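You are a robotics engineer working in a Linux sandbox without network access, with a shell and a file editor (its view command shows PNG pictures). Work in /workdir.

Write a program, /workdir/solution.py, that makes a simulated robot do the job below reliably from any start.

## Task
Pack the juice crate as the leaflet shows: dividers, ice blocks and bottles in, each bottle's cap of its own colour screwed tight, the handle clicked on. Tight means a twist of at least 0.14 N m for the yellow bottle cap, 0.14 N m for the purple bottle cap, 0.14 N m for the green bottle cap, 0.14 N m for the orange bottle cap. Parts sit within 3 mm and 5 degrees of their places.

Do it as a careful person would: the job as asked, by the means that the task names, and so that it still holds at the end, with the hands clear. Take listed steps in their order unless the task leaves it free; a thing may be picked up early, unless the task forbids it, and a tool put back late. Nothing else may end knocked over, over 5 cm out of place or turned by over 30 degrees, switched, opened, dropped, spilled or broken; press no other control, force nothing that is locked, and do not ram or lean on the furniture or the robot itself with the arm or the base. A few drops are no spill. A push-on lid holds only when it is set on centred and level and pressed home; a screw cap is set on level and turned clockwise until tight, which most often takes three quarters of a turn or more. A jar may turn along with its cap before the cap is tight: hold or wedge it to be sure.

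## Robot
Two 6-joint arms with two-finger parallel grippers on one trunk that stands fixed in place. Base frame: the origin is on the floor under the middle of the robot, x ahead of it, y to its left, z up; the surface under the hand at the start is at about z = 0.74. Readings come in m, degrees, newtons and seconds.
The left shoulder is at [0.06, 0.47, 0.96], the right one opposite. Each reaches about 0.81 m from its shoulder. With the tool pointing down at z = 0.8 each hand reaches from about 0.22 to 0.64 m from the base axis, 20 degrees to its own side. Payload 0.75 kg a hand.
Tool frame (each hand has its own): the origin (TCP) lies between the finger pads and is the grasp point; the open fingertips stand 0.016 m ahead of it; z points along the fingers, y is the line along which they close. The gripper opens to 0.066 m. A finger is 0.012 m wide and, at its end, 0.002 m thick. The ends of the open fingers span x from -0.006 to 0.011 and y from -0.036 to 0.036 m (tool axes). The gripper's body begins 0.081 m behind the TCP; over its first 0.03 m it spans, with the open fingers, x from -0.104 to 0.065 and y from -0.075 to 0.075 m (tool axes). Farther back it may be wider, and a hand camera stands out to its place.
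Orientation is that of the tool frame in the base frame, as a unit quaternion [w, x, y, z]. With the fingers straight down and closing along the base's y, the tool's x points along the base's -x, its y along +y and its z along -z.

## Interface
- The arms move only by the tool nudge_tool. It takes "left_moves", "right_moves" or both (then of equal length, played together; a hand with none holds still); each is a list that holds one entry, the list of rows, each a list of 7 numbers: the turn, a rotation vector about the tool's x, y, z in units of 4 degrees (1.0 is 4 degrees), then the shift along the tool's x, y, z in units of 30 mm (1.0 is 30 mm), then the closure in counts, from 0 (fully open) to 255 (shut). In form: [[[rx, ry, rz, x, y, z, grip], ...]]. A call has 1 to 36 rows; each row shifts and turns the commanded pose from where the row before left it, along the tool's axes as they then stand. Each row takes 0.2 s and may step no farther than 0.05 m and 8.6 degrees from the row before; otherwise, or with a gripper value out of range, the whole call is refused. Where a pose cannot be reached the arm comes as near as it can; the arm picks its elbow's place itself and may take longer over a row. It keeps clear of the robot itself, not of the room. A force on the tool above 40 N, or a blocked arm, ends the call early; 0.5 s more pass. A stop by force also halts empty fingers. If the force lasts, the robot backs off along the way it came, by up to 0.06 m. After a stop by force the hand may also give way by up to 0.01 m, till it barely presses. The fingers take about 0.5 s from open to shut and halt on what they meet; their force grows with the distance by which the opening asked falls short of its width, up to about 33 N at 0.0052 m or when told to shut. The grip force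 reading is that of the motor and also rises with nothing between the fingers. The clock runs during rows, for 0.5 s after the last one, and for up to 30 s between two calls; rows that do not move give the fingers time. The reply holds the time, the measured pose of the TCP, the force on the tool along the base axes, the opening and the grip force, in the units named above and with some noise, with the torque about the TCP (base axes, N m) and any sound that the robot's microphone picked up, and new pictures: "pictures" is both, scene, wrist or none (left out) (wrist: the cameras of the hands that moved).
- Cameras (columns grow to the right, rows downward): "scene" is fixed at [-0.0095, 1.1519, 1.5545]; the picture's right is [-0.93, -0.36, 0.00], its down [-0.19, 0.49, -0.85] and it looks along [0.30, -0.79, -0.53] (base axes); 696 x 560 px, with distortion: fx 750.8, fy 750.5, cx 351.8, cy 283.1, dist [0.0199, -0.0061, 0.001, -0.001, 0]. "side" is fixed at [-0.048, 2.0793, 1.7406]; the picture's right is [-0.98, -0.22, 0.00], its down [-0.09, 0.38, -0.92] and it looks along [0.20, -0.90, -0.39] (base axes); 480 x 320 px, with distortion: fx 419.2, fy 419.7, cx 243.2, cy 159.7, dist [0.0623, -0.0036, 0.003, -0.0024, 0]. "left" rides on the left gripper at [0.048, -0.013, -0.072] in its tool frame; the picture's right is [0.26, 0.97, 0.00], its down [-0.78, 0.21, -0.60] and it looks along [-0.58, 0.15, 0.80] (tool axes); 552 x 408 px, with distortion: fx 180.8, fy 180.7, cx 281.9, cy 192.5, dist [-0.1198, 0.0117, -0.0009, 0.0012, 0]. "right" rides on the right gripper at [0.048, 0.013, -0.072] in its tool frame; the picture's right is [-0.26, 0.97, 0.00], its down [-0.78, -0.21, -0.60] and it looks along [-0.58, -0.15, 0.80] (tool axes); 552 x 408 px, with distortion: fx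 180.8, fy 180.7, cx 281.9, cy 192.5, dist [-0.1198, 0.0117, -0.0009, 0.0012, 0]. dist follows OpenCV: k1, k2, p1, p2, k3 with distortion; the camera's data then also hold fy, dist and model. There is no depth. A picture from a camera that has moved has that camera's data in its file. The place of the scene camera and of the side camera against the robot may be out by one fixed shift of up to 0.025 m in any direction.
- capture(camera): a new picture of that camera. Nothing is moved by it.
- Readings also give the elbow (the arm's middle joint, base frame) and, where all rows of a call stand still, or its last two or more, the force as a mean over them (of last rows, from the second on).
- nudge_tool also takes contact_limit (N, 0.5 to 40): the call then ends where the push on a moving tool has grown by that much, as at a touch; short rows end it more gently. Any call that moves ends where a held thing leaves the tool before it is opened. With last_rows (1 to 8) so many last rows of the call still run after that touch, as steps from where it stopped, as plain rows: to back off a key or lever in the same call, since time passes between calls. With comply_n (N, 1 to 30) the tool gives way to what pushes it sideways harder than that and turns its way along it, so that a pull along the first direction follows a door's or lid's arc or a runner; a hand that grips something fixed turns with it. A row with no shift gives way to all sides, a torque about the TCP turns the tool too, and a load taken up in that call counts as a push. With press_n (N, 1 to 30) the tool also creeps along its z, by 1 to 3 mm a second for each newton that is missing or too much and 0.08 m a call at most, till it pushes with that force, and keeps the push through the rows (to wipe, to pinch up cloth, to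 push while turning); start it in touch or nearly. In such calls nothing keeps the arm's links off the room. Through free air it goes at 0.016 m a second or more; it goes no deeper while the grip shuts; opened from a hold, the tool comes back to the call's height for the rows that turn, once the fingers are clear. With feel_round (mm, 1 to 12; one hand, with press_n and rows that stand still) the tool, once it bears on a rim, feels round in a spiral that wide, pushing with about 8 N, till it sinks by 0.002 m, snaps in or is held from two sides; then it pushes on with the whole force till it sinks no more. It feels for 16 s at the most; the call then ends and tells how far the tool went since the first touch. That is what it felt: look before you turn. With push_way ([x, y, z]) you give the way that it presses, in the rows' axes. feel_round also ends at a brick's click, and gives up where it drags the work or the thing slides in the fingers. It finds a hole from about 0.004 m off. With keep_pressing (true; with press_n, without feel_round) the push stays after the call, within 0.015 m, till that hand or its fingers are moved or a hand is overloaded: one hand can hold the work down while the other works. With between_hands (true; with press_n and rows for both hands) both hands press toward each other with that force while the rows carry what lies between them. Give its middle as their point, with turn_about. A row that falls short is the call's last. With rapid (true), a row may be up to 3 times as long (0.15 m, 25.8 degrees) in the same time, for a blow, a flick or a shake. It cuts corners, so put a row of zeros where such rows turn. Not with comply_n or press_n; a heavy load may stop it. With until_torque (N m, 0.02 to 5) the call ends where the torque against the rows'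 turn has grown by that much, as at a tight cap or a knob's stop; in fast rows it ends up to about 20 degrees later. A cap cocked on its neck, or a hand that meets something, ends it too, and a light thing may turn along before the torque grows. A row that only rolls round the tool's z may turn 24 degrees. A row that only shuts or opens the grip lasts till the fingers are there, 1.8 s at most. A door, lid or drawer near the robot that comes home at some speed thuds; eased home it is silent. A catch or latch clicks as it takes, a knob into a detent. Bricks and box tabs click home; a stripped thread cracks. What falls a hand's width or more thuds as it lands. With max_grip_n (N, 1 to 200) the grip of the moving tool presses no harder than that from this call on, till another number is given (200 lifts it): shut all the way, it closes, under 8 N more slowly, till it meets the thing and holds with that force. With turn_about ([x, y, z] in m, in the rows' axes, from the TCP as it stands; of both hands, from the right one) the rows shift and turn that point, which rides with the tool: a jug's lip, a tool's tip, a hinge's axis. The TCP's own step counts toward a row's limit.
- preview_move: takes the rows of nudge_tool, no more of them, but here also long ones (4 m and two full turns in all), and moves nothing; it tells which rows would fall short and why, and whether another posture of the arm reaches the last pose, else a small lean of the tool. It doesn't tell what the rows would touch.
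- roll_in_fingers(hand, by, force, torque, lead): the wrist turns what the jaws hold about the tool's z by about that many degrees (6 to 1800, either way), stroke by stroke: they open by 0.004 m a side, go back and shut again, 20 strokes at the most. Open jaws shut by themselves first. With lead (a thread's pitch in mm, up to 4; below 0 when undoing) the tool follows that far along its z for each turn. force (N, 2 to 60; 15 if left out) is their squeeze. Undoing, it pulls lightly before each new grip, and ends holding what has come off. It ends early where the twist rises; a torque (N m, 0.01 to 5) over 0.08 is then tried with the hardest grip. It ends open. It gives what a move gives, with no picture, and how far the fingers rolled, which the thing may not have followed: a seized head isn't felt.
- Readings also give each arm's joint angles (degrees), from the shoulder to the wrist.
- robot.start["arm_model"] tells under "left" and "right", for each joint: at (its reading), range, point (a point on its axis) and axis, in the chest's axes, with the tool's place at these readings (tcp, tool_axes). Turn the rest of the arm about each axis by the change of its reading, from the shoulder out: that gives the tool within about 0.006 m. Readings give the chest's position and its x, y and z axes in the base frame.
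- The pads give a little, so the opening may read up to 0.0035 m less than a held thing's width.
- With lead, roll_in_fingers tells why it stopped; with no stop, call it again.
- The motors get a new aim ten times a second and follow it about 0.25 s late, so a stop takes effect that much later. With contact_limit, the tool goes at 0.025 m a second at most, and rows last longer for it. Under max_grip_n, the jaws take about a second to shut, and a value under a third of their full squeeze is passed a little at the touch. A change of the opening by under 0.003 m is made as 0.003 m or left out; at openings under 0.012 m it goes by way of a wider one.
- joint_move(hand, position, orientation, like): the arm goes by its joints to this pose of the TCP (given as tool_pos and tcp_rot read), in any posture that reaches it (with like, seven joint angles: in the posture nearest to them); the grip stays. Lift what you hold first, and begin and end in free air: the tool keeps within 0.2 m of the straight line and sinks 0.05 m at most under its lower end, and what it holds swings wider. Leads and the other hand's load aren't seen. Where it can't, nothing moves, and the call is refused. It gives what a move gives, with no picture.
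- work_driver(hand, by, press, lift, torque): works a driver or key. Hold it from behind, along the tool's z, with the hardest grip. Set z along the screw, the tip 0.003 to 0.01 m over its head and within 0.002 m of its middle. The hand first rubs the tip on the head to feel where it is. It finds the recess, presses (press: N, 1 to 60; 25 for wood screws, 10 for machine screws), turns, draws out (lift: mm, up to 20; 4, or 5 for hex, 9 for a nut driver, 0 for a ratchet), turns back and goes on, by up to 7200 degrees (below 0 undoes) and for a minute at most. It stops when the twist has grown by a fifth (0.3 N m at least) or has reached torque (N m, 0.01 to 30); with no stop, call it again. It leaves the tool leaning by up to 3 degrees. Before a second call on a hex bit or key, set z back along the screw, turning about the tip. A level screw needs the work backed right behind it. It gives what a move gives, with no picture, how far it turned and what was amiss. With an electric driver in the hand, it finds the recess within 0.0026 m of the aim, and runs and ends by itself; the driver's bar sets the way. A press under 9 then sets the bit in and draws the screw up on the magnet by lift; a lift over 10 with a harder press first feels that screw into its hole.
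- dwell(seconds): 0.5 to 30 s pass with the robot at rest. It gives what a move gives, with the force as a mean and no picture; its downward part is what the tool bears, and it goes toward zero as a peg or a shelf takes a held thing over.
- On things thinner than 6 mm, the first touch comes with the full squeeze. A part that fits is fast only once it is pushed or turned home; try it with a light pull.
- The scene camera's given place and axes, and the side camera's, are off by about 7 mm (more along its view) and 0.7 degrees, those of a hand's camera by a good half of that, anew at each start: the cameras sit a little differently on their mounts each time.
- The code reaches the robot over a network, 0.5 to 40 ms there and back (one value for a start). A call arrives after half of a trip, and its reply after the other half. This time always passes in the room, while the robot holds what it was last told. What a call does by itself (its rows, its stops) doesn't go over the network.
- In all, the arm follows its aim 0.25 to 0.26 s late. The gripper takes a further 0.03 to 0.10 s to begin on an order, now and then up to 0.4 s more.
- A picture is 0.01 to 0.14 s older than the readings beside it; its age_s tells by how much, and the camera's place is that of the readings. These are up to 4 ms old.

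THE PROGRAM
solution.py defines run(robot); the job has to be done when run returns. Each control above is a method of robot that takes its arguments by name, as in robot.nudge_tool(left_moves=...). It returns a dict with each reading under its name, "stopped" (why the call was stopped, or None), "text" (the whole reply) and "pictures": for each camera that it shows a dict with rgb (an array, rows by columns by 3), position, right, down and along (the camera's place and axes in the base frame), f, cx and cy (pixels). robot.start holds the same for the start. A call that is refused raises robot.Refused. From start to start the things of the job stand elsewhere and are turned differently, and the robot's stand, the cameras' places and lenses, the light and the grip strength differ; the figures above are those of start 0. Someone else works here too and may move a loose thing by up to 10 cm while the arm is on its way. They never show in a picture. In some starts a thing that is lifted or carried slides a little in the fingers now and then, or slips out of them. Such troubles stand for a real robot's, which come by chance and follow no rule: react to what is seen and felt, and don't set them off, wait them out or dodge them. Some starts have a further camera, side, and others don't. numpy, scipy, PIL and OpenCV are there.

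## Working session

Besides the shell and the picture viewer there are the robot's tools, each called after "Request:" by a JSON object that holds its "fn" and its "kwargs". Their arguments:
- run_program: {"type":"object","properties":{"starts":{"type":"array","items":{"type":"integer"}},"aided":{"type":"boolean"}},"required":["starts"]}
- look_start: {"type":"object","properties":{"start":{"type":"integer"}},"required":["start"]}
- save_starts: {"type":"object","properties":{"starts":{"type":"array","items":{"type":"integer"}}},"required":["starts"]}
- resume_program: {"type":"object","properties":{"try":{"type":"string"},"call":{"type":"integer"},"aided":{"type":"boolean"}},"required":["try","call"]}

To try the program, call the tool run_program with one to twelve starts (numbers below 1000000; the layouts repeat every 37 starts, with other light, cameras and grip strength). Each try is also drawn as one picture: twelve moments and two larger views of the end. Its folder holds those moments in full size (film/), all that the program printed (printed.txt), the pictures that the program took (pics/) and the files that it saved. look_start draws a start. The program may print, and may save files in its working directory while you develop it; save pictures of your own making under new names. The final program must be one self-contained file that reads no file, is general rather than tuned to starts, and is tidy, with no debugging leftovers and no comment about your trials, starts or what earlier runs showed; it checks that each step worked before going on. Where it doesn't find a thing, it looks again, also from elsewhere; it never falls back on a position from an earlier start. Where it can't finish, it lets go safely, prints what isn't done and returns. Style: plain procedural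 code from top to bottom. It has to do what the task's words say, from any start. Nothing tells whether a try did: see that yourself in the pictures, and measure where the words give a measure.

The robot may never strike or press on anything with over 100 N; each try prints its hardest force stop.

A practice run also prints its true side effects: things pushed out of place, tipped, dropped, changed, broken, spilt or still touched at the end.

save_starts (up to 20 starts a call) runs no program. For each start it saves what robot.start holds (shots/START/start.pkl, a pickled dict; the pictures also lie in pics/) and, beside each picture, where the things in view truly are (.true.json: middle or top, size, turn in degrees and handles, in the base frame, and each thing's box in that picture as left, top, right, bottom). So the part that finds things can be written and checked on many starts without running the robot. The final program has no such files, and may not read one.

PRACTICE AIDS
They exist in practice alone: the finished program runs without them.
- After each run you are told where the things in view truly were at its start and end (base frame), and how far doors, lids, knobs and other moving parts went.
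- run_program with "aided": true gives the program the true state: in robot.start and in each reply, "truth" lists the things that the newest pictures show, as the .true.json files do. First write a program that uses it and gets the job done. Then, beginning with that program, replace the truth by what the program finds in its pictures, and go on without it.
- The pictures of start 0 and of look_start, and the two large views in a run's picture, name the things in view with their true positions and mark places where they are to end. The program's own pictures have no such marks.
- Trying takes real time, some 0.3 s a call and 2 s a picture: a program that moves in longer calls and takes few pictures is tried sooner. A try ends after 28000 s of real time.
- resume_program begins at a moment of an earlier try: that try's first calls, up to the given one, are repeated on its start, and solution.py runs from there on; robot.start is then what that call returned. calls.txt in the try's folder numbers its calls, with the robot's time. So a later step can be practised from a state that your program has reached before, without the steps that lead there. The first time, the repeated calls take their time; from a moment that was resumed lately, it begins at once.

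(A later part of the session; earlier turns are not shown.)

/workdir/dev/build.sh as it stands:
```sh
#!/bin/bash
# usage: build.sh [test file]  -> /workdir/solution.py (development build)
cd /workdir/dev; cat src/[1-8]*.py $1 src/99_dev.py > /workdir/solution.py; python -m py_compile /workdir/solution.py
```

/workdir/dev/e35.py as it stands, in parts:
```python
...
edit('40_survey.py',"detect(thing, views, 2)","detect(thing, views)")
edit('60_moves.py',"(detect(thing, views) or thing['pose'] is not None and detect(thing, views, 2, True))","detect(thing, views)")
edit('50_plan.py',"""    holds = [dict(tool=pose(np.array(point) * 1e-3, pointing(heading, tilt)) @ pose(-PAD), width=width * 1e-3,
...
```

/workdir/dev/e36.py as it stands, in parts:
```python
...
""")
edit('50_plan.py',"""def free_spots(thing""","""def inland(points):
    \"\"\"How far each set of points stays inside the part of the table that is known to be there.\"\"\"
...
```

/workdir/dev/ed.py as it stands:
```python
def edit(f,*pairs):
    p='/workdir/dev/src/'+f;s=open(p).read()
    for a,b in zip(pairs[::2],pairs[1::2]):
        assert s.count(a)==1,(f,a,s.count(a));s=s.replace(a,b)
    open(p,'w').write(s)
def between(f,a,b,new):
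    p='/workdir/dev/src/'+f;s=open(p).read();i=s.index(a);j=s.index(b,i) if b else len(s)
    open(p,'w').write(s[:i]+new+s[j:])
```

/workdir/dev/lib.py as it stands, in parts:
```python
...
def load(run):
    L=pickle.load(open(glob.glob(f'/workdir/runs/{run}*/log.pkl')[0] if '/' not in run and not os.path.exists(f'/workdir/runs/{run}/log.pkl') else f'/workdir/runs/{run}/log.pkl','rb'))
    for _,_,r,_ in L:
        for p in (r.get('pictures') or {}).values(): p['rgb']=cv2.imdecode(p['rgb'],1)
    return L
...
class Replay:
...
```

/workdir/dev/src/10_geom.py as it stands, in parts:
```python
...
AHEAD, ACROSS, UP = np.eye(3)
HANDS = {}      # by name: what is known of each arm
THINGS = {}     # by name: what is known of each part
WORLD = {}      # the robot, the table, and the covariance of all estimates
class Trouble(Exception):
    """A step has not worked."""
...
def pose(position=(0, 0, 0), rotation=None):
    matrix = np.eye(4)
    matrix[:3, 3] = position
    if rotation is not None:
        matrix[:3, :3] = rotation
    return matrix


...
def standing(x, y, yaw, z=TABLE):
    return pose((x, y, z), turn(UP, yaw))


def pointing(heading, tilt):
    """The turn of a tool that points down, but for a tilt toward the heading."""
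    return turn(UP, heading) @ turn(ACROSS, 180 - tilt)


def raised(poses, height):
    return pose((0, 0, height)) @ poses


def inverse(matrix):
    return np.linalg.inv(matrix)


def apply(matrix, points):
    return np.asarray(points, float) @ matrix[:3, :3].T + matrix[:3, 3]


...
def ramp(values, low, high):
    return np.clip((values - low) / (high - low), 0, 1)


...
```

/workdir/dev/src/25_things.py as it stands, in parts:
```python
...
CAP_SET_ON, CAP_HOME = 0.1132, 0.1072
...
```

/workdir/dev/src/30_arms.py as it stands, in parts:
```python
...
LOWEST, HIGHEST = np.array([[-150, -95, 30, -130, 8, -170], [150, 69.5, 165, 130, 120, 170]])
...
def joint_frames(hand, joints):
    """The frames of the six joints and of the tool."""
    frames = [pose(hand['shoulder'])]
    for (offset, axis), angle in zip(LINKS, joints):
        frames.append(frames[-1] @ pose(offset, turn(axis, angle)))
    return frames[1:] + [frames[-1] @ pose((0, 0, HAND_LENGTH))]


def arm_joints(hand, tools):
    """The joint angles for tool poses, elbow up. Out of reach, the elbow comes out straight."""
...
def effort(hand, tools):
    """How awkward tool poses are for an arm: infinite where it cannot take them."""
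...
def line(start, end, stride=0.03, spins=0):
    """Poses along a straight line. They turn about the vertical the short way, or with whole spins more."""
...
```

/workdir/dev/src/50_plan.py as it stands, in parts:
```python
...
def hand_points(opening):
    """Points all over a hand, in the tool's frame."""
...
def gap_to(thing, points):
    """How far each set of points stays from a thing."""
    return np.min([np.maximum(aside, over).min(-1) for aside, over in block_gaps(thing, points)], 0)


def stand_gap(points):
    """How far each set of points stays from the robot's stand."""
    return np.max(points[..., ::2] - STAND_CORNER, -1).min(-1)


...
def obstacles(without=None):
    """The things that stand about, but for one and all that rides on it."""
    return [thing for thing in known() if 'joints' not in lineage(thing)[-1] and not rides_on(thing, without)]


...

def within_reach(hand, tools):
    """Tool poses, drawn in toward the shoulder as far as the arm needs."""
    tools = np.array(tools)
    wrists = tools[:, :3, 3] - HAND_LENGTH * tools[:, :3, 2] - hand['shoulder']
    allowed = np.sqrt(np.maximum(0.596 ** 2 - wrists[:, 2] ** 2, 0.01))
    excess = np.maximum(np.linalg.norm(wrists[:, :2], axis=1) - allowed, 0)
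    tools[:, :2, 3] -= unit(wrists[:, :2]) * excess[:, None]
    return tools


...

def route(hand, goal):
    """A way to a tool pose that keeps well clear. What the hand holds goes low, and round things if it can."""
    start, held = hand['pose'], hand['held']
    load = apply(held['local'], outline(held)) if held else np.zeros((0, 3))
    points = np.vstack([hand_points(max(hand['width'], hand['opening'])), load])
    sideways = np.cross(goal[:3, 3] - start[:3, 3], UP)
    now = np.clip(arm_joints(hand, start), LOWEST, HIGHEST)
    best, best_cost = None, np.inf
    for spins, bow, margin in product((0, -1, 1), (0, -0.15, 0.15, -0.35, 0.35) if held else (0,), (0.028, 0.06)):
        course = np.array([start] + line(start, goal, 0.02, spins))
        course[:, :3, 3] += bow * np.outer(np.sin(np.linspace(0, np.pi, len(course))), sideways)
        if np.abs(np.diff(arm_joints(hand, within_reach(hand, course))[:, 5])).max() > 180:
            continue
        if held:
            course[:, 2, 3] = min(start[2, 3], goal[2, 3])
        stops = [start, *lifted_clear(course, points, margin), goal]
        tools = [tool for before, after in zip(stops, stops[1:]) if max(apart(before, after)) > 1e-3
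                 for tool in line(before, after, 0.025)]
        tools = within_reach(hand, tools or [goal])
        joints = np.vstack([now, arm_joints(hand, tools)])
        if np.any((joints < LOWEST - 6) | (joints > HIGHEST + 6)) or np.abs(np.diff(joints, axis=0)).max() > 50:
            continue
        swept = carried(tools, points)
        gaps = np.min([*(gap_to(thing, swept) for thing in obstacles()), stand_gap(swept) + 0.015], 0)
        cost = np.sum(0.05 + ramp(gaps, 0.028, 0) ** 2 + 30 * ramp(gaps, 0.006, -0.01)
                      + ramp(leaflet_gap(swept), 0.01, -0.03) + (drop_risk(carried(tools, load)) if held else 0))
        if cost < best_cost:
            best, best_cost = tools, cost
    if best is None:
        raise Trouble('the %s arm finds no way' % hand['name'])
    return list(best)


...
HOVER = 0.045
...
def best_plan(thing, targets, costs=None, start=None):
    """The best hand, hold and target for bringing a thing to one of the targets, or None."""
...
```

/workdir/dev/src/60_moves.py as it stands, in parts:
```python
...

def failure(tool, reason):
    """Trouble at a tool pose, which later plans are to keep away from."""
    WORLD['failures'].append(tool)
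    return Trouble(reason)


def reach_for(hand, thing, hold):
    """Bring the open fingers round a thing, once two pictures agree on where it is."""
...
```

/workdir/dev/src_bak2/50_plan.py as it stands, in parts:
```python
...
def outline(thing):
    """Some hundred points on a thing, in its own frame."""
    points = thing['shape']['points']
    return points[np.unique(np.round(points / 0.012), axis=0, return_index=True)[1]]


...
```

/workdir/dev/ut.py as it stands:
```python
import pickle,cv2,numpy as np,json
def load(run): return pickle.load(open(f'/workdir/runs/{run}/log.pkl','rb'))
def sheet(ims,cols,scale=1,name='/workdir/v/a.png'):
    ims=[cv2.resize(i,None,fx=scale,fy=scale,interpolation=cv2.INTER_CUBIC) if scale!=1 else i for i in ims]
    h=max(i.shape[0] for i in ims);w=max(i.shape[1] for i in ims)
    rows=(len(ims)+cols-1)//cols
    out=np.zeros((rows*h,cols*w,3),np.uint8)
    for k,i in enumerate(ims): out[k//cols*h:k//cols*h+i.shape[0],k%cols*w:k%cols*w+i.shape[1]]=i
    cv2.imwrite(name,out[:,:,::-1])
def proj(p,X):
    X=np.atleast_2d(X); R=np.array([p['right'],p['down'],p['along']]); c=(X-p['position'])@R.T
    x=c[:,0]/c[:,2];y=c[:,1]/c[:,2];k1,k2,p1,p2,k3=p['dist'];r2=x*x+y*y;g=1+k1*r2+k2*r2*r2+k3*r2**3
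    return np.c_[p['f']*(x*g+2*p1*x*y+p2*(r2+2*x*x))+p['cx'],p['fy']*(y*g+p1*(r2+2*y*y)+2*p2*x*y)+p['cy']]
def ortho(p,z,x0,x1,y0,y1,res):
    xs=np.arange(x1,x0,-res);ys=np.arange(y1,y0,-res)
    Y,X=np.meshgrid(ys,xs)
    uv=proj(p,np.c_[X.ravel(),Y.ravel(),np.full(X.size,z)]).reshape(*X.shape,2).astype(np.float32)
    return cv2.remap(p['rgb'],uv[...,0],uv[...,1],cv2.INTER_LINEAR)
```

```bash
cd /workdir/dev; cat lib.py; cat t23.py; sed -n '/190 /p' ../runs/020_start16/notes.txt; grep -n -E "^(18[0-9]|19[0-9]) " ../runs/020_start16/notes.txt | cut -c1-200
```

```text
import glob,pickle,json,time,sys
for f in sorted(glob.glob('/workdir/dev/src/[1-8]*.py')): exec(compile(open(f).read(),f,'exec'))
from ut import sheet
np.set_printoptions(precision=2,suppress=True,linewidth=200)
def load(run):
    L=pickle.load(open(glob.glob(f'/workdir/runs/{run}*/log.pkl')[0] if '/' not in run and not os.path.exists(f'/workdir/runs/{run}/log.pkl') else f'/workdir/runs/{run}/log.pkl','rb'))
    for _,_,r,_ in L:
        for p in (r.get('pictures') or {}).values(): p['rgb']=cv2.imdecode(p['rgb'],1)
    return L
import os
class Replay:
    replay=True;Refused=RuntimeError
    def __init__(s,L): s.L=L;s.start=L[0][2];s.i=0;s.log=[0];s.last=s.start
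    def __getattr__(s,name):
        def call(**kw):
            s.i+=1
            if s.i>=len(s.L)-1: raise StopIteration
            s.log.append(0);s.last=s.L[s.i][2];return s.last
        return call
def note(*a): print(WORLD['robot'].i,*[('%.4g'%x if isinstance(x,(float,np.floating)) else x) for x in a])
COL={'lemon':'yellow','beetroot':'purple','apple':'green','carrot':'orange'}
def truth_errors(truth):
    out={}
    for t in known():
        k=t['kind'];c=[x for x in truth if 'leaflet' not in x['name'] and (dict(crate='crate',rack='rack',short='short',long='long',ice='ice',handle='handle').get(k,'#') in x['name'] or (k=='cap' and x['name']==t['name'].replace('cap','bottle cap')) or (k=='bottle' and x['name'].endswith('bottle') and COL[x['name'].split()[0]] in t['name']))]
        if not c: continue
        x=min(c,key=lambda x:np.linalg.norm(t['pose'][:2,3]-x['centre'][:2]))
        out[t['name']]=np.r_[(t['pose'][:2,3]-x['centre'][:2])*1e3,wrap(yaw_of(t['pose'])-x['yaw'],t['period']) if k!='cap' else 0]
    return out
def draw(v,scale=2,crop=None):
    im=cv2.resize(np.clip(v['rgb'],0,255).astype(np.uint8),None,fx=scale,fy=scale,interpolation=cv2.INTER_CUBIC)
    for m in v.get('matches',[]):
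        e,pts,_=edge_errors(v,m); px=project(v,pts)[0]
        for p,ee,w,c in zip(px,e,m['weight'],m['counts']):
            col=(255,0,0) if w==0 else ((0,255,255) if c==0 else (0,255,0)) if abs(ee)<0.8 else (255,0,255)
            cv2.circle(im,tuple(int(x) for x in np.round(((p+0.5)*scale-0.5)*4)),3,col,-1,cv2.LINE_AA,2)
    if crop: im=im[int(crop[1]*scale):int(crop[3]*scale),int(crop[0]*scale):int(crop[2]*scale)]
    return im
TRUTHS=pickle.load(open('/workdir/dev/truths.pkl','rb'))
_start=pickle.load(open('/workdir/shots/0/start.pkl','rb'))
def from_truth(k,edge=None):
    class R: start=_start;i=0;log=[0]
    set_up(R);ice=iter(('first ice block','second ice block'));T=TRUTHS[k]
    for x in T:
        n=x['name']
        name='crate' if n=='juice crate' else 'rack' if 'rack' in n else 'handle' if 'handle' in n else next(ice) if n=='ice block' else n.replace(' bottle','') if n.endswith('cap') else COL[n.split()[0]]+' bottle' if n.endswith('bottle') else None
        if name: put(THINGS[name],standing(*x['centre'][:2],x['yaw']),None,LOOSE)
    if THINGS['rack']['pose'] is None:
        ld=[x for x in T if x['name']=='long divider'][0];sd=[x for x in T if x['name']=='short divider'][0]
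        P=standing(*ld['centre'][:2],ld['yaw'])
        if apply(inverse(P),sd['centre'])[1]>0: P=P@standing(0,0,180,0)
        put(THINGS['rack'],P@pose((0,-0.042,0)),None,LOOSE)
    ys=[y for t in known() for y in apply(t['pose'],outline(t))[:,1]];WORLD['sides']=(min(ys+[-.4]),max(ys+[.4]))
    WORLD.update(edge=edge or min(0.3,min(t['pose'][0,3] for t in known())-0.06));[widen_depth(t) for t in known()]
    for h in HANDS.values(): h['joints']=arm_joints(h,lookout(h,*LOOKOUTS[-1]))
    refresh()
def plan_view(scale=400,extra=()):
    im=np.full((int(.65*scale),int(1.4*scale),3),255,np.uint8)
    P=lambda p:np.c_[(0.7-p[:,1])*scale,(0.8-p[:,0])*scale].astype(np.int32)
    C=dict(wood=(170,120,60),teal=(0,150,140),blue=(40,110,220),white=(200,200,200),steel=(90,90,90),green=(60,170,30),yellow=(220,200,0),purple=(140,30,130),orange=(255,120,0))
    cv2.polylines(im,[P(np.c_[WORLD['depth'],GRID[0,:,1]])],False,(200,0,0));cv2.polylines(im,[P(np.array([[WORLD['edge'],-1],[WORLD['edge'],1]]))],False,(0,0,0))
    for t in list(known())+list(extra):
        for i,s in enumerate(t['shape']['solids']):
            cv2.polylines(im,[cv2.convexHull(P(apply(t['pose'],s['edges'][:,0])))],True,C[s['colour']])
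    return im
def view_at(L,i,name=None,match=True):
    """the picture of call i, with the state after it was taken in"""
    set_up(Replay(L));st=L[i+1][3];r=L[i][2];name=name or list(r['pictures'])[0]
    for n,h in HANDS.items(): h.update(st['hands'][n]);h['width']=r[n+'_width']
    for n,t in THINGS.items(): s=st['things'][n];t.update(pose=s['pose'],local=s['pose'],parent=None,lost=False)
    v=view_of(HANDS[name],r);v['matches']=[]
    for t in known() if match else ():
        e=visible_edges(v,t,known())
        if e: v['matches'].append(find_edges(v,t,e,3))
    return v
from lib import *
import lib
# offline: find fallen things in the pictures of runs, and plan for them. usage: run:thing:first:last ...
ims=[];lib.note=lambda *a:print(*[('%.3g'%x if isinstance(x,float) else x) for x in a[:-2]],end=' ')
for arg in sys.argv[1:]:
    run_,name,a,b=arg.split(':');a=int(a);b=int(b);L=load(run_)
    V=[view_at(L,i,match=False) for i in range(a,b+1) if L[i][2].get('pictures')]
    t=next(x for n,x in THINGS.items() if name in n)
    for n,x in THINGS.items():
        p=L[b][3]['things'][n]['parent']
        if p in THINGS: x['parent']=THINGS[p];x['local']=inverse(THINGS[p]['pose'])@x['pose']
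    lose(t);WORLD['edge']=0.25;WORLD['sides']=(-.5,.55);[widen_depth(x) for x in known()]
    t0=time.time();ok=detect(t,V);t1=time.time();p=ok and aside_plan(t,[])
    print(arg,len(V),ok,'%.1fs %.1fs'%(t1-t0,time.time()-t1),p and (p['hand']['name'],round(p['cost'],1),round(tilt_of(p['target'])),[x['name'] for x in p['blockers']]))
    V=[v for v in V if in_sight(v,apply(t["pose"],outline(t)))[1].mean()>.7];V.sort(key=lambda v:np.linalg.norm(v['camera'][:3,3]-t['pose'][:3,3]))
    for v in V[:1]:
        e=visible_edges(v,t,known());v['matches']=[find_edges(v,t,e,3)] if e else [];c=project(v,apply(t['pose'],[(0,0,.06)]))[0][0];c=np.clip(c,(80,80),(470,328))
        ims.append(draw(v,1.5,np.array([c[0]-80,c[1]-80,c[0]+80,c[1]+80]).astype(int).tolist()))
sheet(ims,5)
190 419s stopped in row 12 (right hand): the arm was blocked; the commanded pose is now the measured one
190 419s TROUBLE the right arm was stopped on its way
123:182 403s PACKED yellow bottle [0.1 0.1 0.7 1.8 -1.2 0.3] 0.88 37.3
124:182 403s STEP put the purple bottle in
125:182 403s plan purple bottle ('right', np.float64(5.5), 51, [])
126:182 403s aside purple bottle right 7.72 [0.51 -0.45] []
127:183 408s reach purple bottle right support 0.804 36.3 off 0.515 1.61
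128:186 412s down [3.5 0.4 1.4]
129:188 415s grip 31.2 [-2.3 -0.2 -0.3]
130:189 416s lifted 0.859 32.4 [0.33 -0.71 -0.04 -0.48 0.51 -0.71]
131:190 419s stopped in row 12 (right hand): the arm was blocked; the commanded pose is now the measured one
132:190 419s TROUBLE the right arm was stopped on its way
133:193 427s put down purple bottle [1.1 2.1 -0.5] 0.614
134:195 430s plan purple bottle ('right', np.float64(0.1), 0, [])
135:196 437s reach purple bottle right support 0.718 32.4 off 0.992 0.945
136:199 441s down [0.13 -0.36 0.02]
```

```bash
cd /workdir/dev; cat > t24.py <<'E'
from lib import *
import lib
def state_at(run,ck,i):
    L=load(run)
    h,t,w=pickle.load(open(f'/workdir/runs/{run}/state_{ck}.pkl','rb'));HANDS.update(h);THINGS.update(t);WORLD.update(w,robot=Replay(L))
    st=L[i+1][3]
    for n,h in HANDS.items(): h.update(st['hands'][n]);h['width']=L[i][2][n+'_width'];h['held']=None
    for n,t in THINGS.items():
        s=st['things'][n];t['pose']=s['pose'];t['lost']=s['lost']
    for n,t in THINGS.items():
        p=st['things'][n]['parent'];t['parent']=HANDS.get(p) or THINGS.get(p);t['local']=inverse(t['parent']['pose'])@t['pose'] if p else t['pose']
        if p in HANDS: HANDS[p]['held']=t
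    return L
if __name__=='__main__':
    L=state_at('020_start19',352,365)
    h=HANDS['right'];print(h['joints'],h['pose'][:3,3],LOWEST,HIGHEST)
    cap=THINGS['purple cap'];b=THINGS['purple bottle']
    plan=best_plan(cap,[b['pose']@standing(0,0,y,CAP_SET_ON) for y in range(0,360,30)])
    goal=raised(cap['pose']@plan['hold']['tool'],HOVER);print(arm_joints(h,goal),goal[:3,3])
    for spins in (0,-1,1):
        c=np.array([h['pose']]+line(h['pose'],goal,0.02,spins));print(spins);print(arm_joints(h,within_reach(h,c))[::2])
    L=load('020_start16');print(L[189][2]['right_joint angles'],L[190][2]['right_joint angles'],L[190][2]['right_tool_pos'],L[190][2]['right_force'])
    F=[f for f in pickle.load(open('../runs/020_start16/follows.pkl','rb')) if f['call']==190][0];print(F['goals'][:16],F['end'])
E
python t24.py
```

```text
[  14.61    9.9   125.79   80.61   28.91 -113.88] [ 0.46 -0.28  0.9 ] [-150.  -95.   30. -130.    8. -170.] [150.   69.5 165.  130.  120.  170. ]
[ 38.63  33.25  98.54 -38.07  54.15 113.14] [ 0.47 -0.27  0.81]
0
[[  12.16   10.13  125.17   83.85   31.54 -114.03]
 [  17.98    9.04  128.42   97.1    17.49 -114.43]
 [  24.25    9.73  129.06  138.26    4.78 -141.79]
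 [  29.96   12.03  127.22  -94.37    9.65  104.93]
 [  34.41   15.52  123.34  -74.42   20.63   98.79]
 [  37.33   19.71  117.99  -62.65   30.57  100.29]
 [  38.83   24.24  111.74  -53.23   39.44  103.59]
 [  39.17   28.82  105.11  -45.17   47.31  107.91]
 [  38.63   33.25   98.54  -38.07   54.15  113.14]]
-1
[[  12.16   10.13  125.17   83.85   31.54 -114.03]
 [  17.94    7.61  129.33  101.85   17.78 -118.37]
 [  24.77    6.86  130.83  163.29    6.57 -165.33]
 [  31.56    8.    129.52 -106.73   14.01  119.32]
 [  37.24   10.8   125.63  -84.45   26.93  111.13]
 [  41.22   14.79  119.65  -71.67   39.36  111.5 ]
 [  43.47   19.54  112.12  -61.93   51.04  113.92]
 [  44.22   24.7   103.54  -53.89   62.09  117.25]
 [  43.78   30.06   94.28  -46.98   72.63  121.28]
 [  42.46   35.46   84.68  -40.8    82.68  126.03]
 [  40.47   40.77   75.03  -34.99   92.18  131.66]
 [  38.     45.85   65.65  -29.21  100.96  138.34]
 [  35.21   50.49   56.99  -23.1   108.71  146.32]
 [  32.21   54.38   49.72  -16.32  114.91  155.83]
 [  29.1    56.99   44.88   -8.72  118.8   166.88]
 [  25.95   57.79   43.61   -0.61  119.54  178.9 ]
 [  22.86   56.61   46.25    7.23  116.88 -169.26]
 [  19.91   53.87   51.94   14.2   111.43 -158.52]
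 [  17.17   50.18   59.47   20.22  104.08 -149.14]
 [  14.75   46.     67.94   25.56   95.5  -140.93]
 [  12.76   41.61   76.77   30.52   86.14 -133.6 ]
 [  11.31   37.21   85.58   35.39   76.25 -126.85]
 [  10.55   32.95   94.07   40.37   65.98 -120.43]
 [  10.65   28.97  101.97   45.62   55.44 -114.08]
 [  11.74   25.44  109.     51.12   44.69 -107.47]
 [  13.92   22.52  114.85   56.59   33.8  -100.08]
 [  17.15   20.42  119.21   60.81   22.88  -90.61]
 [  21.22   19.29  121.8    58.27   12.27  -73.65]
 [  25.67   19.23  122.45    3.73    5.08   -4.28]
 [  29.96   20.22  121.17  -52.88   11.79   67.16]
 [  33.6    22.14  118.14  -55.8    21.65   84.54]
 [  36.28   24.78  113.66  -51.71   31.45   94.34]
 [  37.93   27.95  108.11  -46.3    40.88  102.21]
 [  38.61   31.44  101.84  -40.77   49.86  109.52]]
1
[[  12.16   10.13  125.17   83.85   31.54 -114.03]
 [   8.68   14.79  118.49   71.08   43.58 -113.93]
 [   6.98   20.01  110.47   61.25   54.78 -115.86]
 [   6.73   25.49  101.6    53.11   65.3  -118.85]
 [   7.56   31.03   92.27   46.07   75.25 -122.73]
 [   9.2    36.48   82.8    39.72   84.63 -127.5 ]
 [  11.41   41.71   73.52   33.69   93.33 -133.3 ]
 [  14.01   46.56   64.81   27.64  101.1  -140.29]
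 [  16.87   50.79   57.18   21.26  107.59 -148.64]
 [  19.87   54.05   51.36   14.36  112.22 -158.43]
 [  22.92   55.92   48.26    6.99  114.33 -169.39]
 [  25.93   56.1    48.48   -0.43  113.45  179.17]
 [  28.83   54.69   51.86   -7.33  109.7   168.13]
 [  31.52   52.12   57.55  -13.41  103.71  158.01]
 [  33.93   48.85   64.6   -18.72   96.18  148.86]
 [  35.96   45.26   72.32  -23.46   87.63  140.49]
 [  37.52   41.59   80.22  -27.85   78.45  132.62]
 [  38.49   38.04   87.93  -32.04   68.87  124.96]
 [  38.77   34.75   95.18  -36.11   59.08  117.18]]
[33.8, 60.5, 0.0, 41.4, -2.0, 28.3, 1.3] [10.9, 46.8, 0.0, 67.5, 53.1, 44.5, -79.4] [0.6555, -0.2413, 0.8627] [-3.7, 0.2, -2.1]
[[  32.99   58.62   40.01   -0.44   32.5     0.18]
 [  30.45   55.05   47.06    7.74   29.3   -10.46]
 [  27.83   52.43   52.21   16.95   27.88  -22.36]
 [  25.18   50.42   56.15   26.12   27.95  -34.37]
 [  22.5    48.84   59.24   34.26   29.23  -45.46]
 [  19.83   47.59   61.69   40.87   31.39  -55.11]
 [  17.19   46.59   63.65   45.94   34.17  -63.28]
 [  14.59   45.77   65.27   49.66   37.35  -70.15]
 [  12.06   44.44   66.26   51.4    41.38  -74.81]
 [   9.59   42.97   66.88   52.17   45.77  -78.33]
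 [   7.19   42.38   68.     53.55   49.32  -82.93]
 [   4.88   41.8    69.08   54.43   52.88  -87.12]
 [   2.63   41.22   70.2    54.93   56.4   -91.03]
 [   0.46   40.61   71.37   55.1    59.86  -94.72]
 [  -1.65   39.97   72.61   54.99   63.23  -98.27]
 [  -3.7    39.16   73.87   54.56   66.63 -101.54]] [ 10.03  47.14  66.78  53.92  46.37 -80.01]
```

```bash
cd /workdir/dev; python - <<'E'
from ed import *
between('50_plan.py','def route(hand, goal):','''        stops = [start''','''def courses(hand, goal):
    """Ways to a tool pose, with their costs: turning either way round, bowed aside with a load, or with each joint
    turning evenly, which always leads there but tilts the tool on the way."""
    start = hand['pose']
    sideways = np.cross(goal[:3, 3] - start[:3, 3], UP)
    for spins, bow in product((0, -1, 1), (0, -0.15, 0.15, -0.35, 0.35) if hand['held'] else (0,)):
        course = np.array([start] + line(start, goal, 0.02, spins))
        course[:, :3, 3] += bow * np.outer(np.sin(np.linspace(0, np.pi, len(course))), sideways)
        if np.abs(np.diff(arm_joints(hand, within_reach(hand, course))[:, 5])).max() < 180:
            yield course, 0
    ends = arm_joints(hand, np.array([start, goal]))
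    yield np.array([joint_frames(hand, joints)[-1] for joints in np.linspace(*ends, 30)]), 30


def route(hand, goal):
    """A way to a tool pose that keeps well clear. What the hand holds goes low, and round things if it can."""
    start, held = hand['pose'], hand['held']
    load = apply(held['local'], outline(held)) if held else np.zeros((0, 3))
    points = np.vstack([hand_points(max(hand['width'], hand['opening'])), load])
    now = np.clip(arm_joints(hand, start), LOWEST, HIGHEST)
    best, best_cost = None, np.inf
    for (course, cost), margin in product(courses(hand, goal), (0.028, 0.06)):
        if held:
            course[:, 2, 3] = min(start[2, 3], goal[2, 3])
''')
edit('50_plan.py','        cost = np.sum(0.05 + ramp(gaps, 0.028, 0) ** 2 + 30 * ramp(gaps, 0.006, -0.01)\n                      + ramp(leaflet_gap','        cost += np.sum(0.05 + ramp(gaps, 0.028, 0) ** 2 + 30 * ramp(gaps, 0.006, -0.01)\n                       + ramp(leaflet_gap',
"        raise Trouble('the %s arm finds no way' % hand['name'])","        raise failure(goal, 'the %s arm finds no way' % hand['name'])",
'''def within_reach(hand, tools):''','''def failure(tool, reason):
    """Trouble at a tool pose, which later plans are to keep away from."""
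    WORLD['failures'].append(tool)
    return Trouble(reason)


def within_reach(hand, tools):''')
edit('60_moves.py','''def failure(tool, reason):
    """Trouble at a tool pose, which later plans are to keep away from."""
    WORLD['failures'].append(tool)
    return Trouble(reason)


''','')
E
cat > t25.py <<'E'
from t24 import *
L=state_at('020_start19',352,365)
h=HANDS['right'];cap=THINGS['purple cap'];b=THINGS['purple bottle']
plan=best_plan(cap,[b['pose']@standing(0,0,y,CAP_SET_ON) for y in range(0,360,30)])
goal=raised(cap['pose']@plan['hold']['tool'],HOVER)
T=np.array(route(h,goal));print(len(T));print(np.c_[arm_joints(h,T),T[:,:3,3]*1e3][::3])
# random pairs: how often is there no way?
rng=np.random.default_rng(0);bad=0;js=0;n=0
import lib
while n<150:
    P=[pose((rng.uniform(.28,.65),rng.uniform(-.55,0.1),rng.uniform(.8,.92)),pointing(rng.uniform(0,360),rng.choice([0,10,20,30,38,45,51]))) for _ in range(2)]
    if not all(effort(h,p)<5 for p in P): continue
    if any(min(gap_to(t,apply(p,hand_points(.05))[None])[0] for t in obstacles())<0.01 or stand_gap(apply(p,hand_points(.05))[None])[0]<0 for p in P): continue
    n+=1;h['pose']=P[0]
    try: route(h,P[1])
    except Trouble: bad+=1;print(arm_joints(h,np.array(P)))
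print(bad,n)
E
python t25.py
```

```text
30
[[  13.07   10.93  124.25   79.65   32.32 -106.2   457.62 -269.96  897.26]
 [  15.81   13.32  121.5    67.03   34.66  -82.7   441.   -253.54  879.54]
 [  18.55   15.71  118.74   54.42   37.    -59.2   425.2  -244.47  860.94]
 [  21.29   18.1   115.99   41.81   39.34  -35.7   412.32 -242.27  842.63]
 [  24.02   20.49  113.23   29.2    41.68  -12.2   404.17 -245.78  825.87]
 [  26.76   22.88  110.48   16.58   44.02   11.3   402.11 -253.21  811.87]
 [  29.5    25.28  107.72    3.97   46.36   34.8   406.89 -262.34  801.72]
 [  32.24   26.63  104.77   -8.48   49.92   58.06  418.52 -270.65  804.61]
 [  34.98   28.92  102.03  -20.88   52.27   81.2   436.21 -275.6   805.52]
 [  37.72   31.83   99.39  -33.58   53.96  104.82  458.46 -274.88  807.09]]
0 150
```

```bash
cd /workdir/dev; ./build.sh; cp -r src src_bak3
```

```text
(no output)
```

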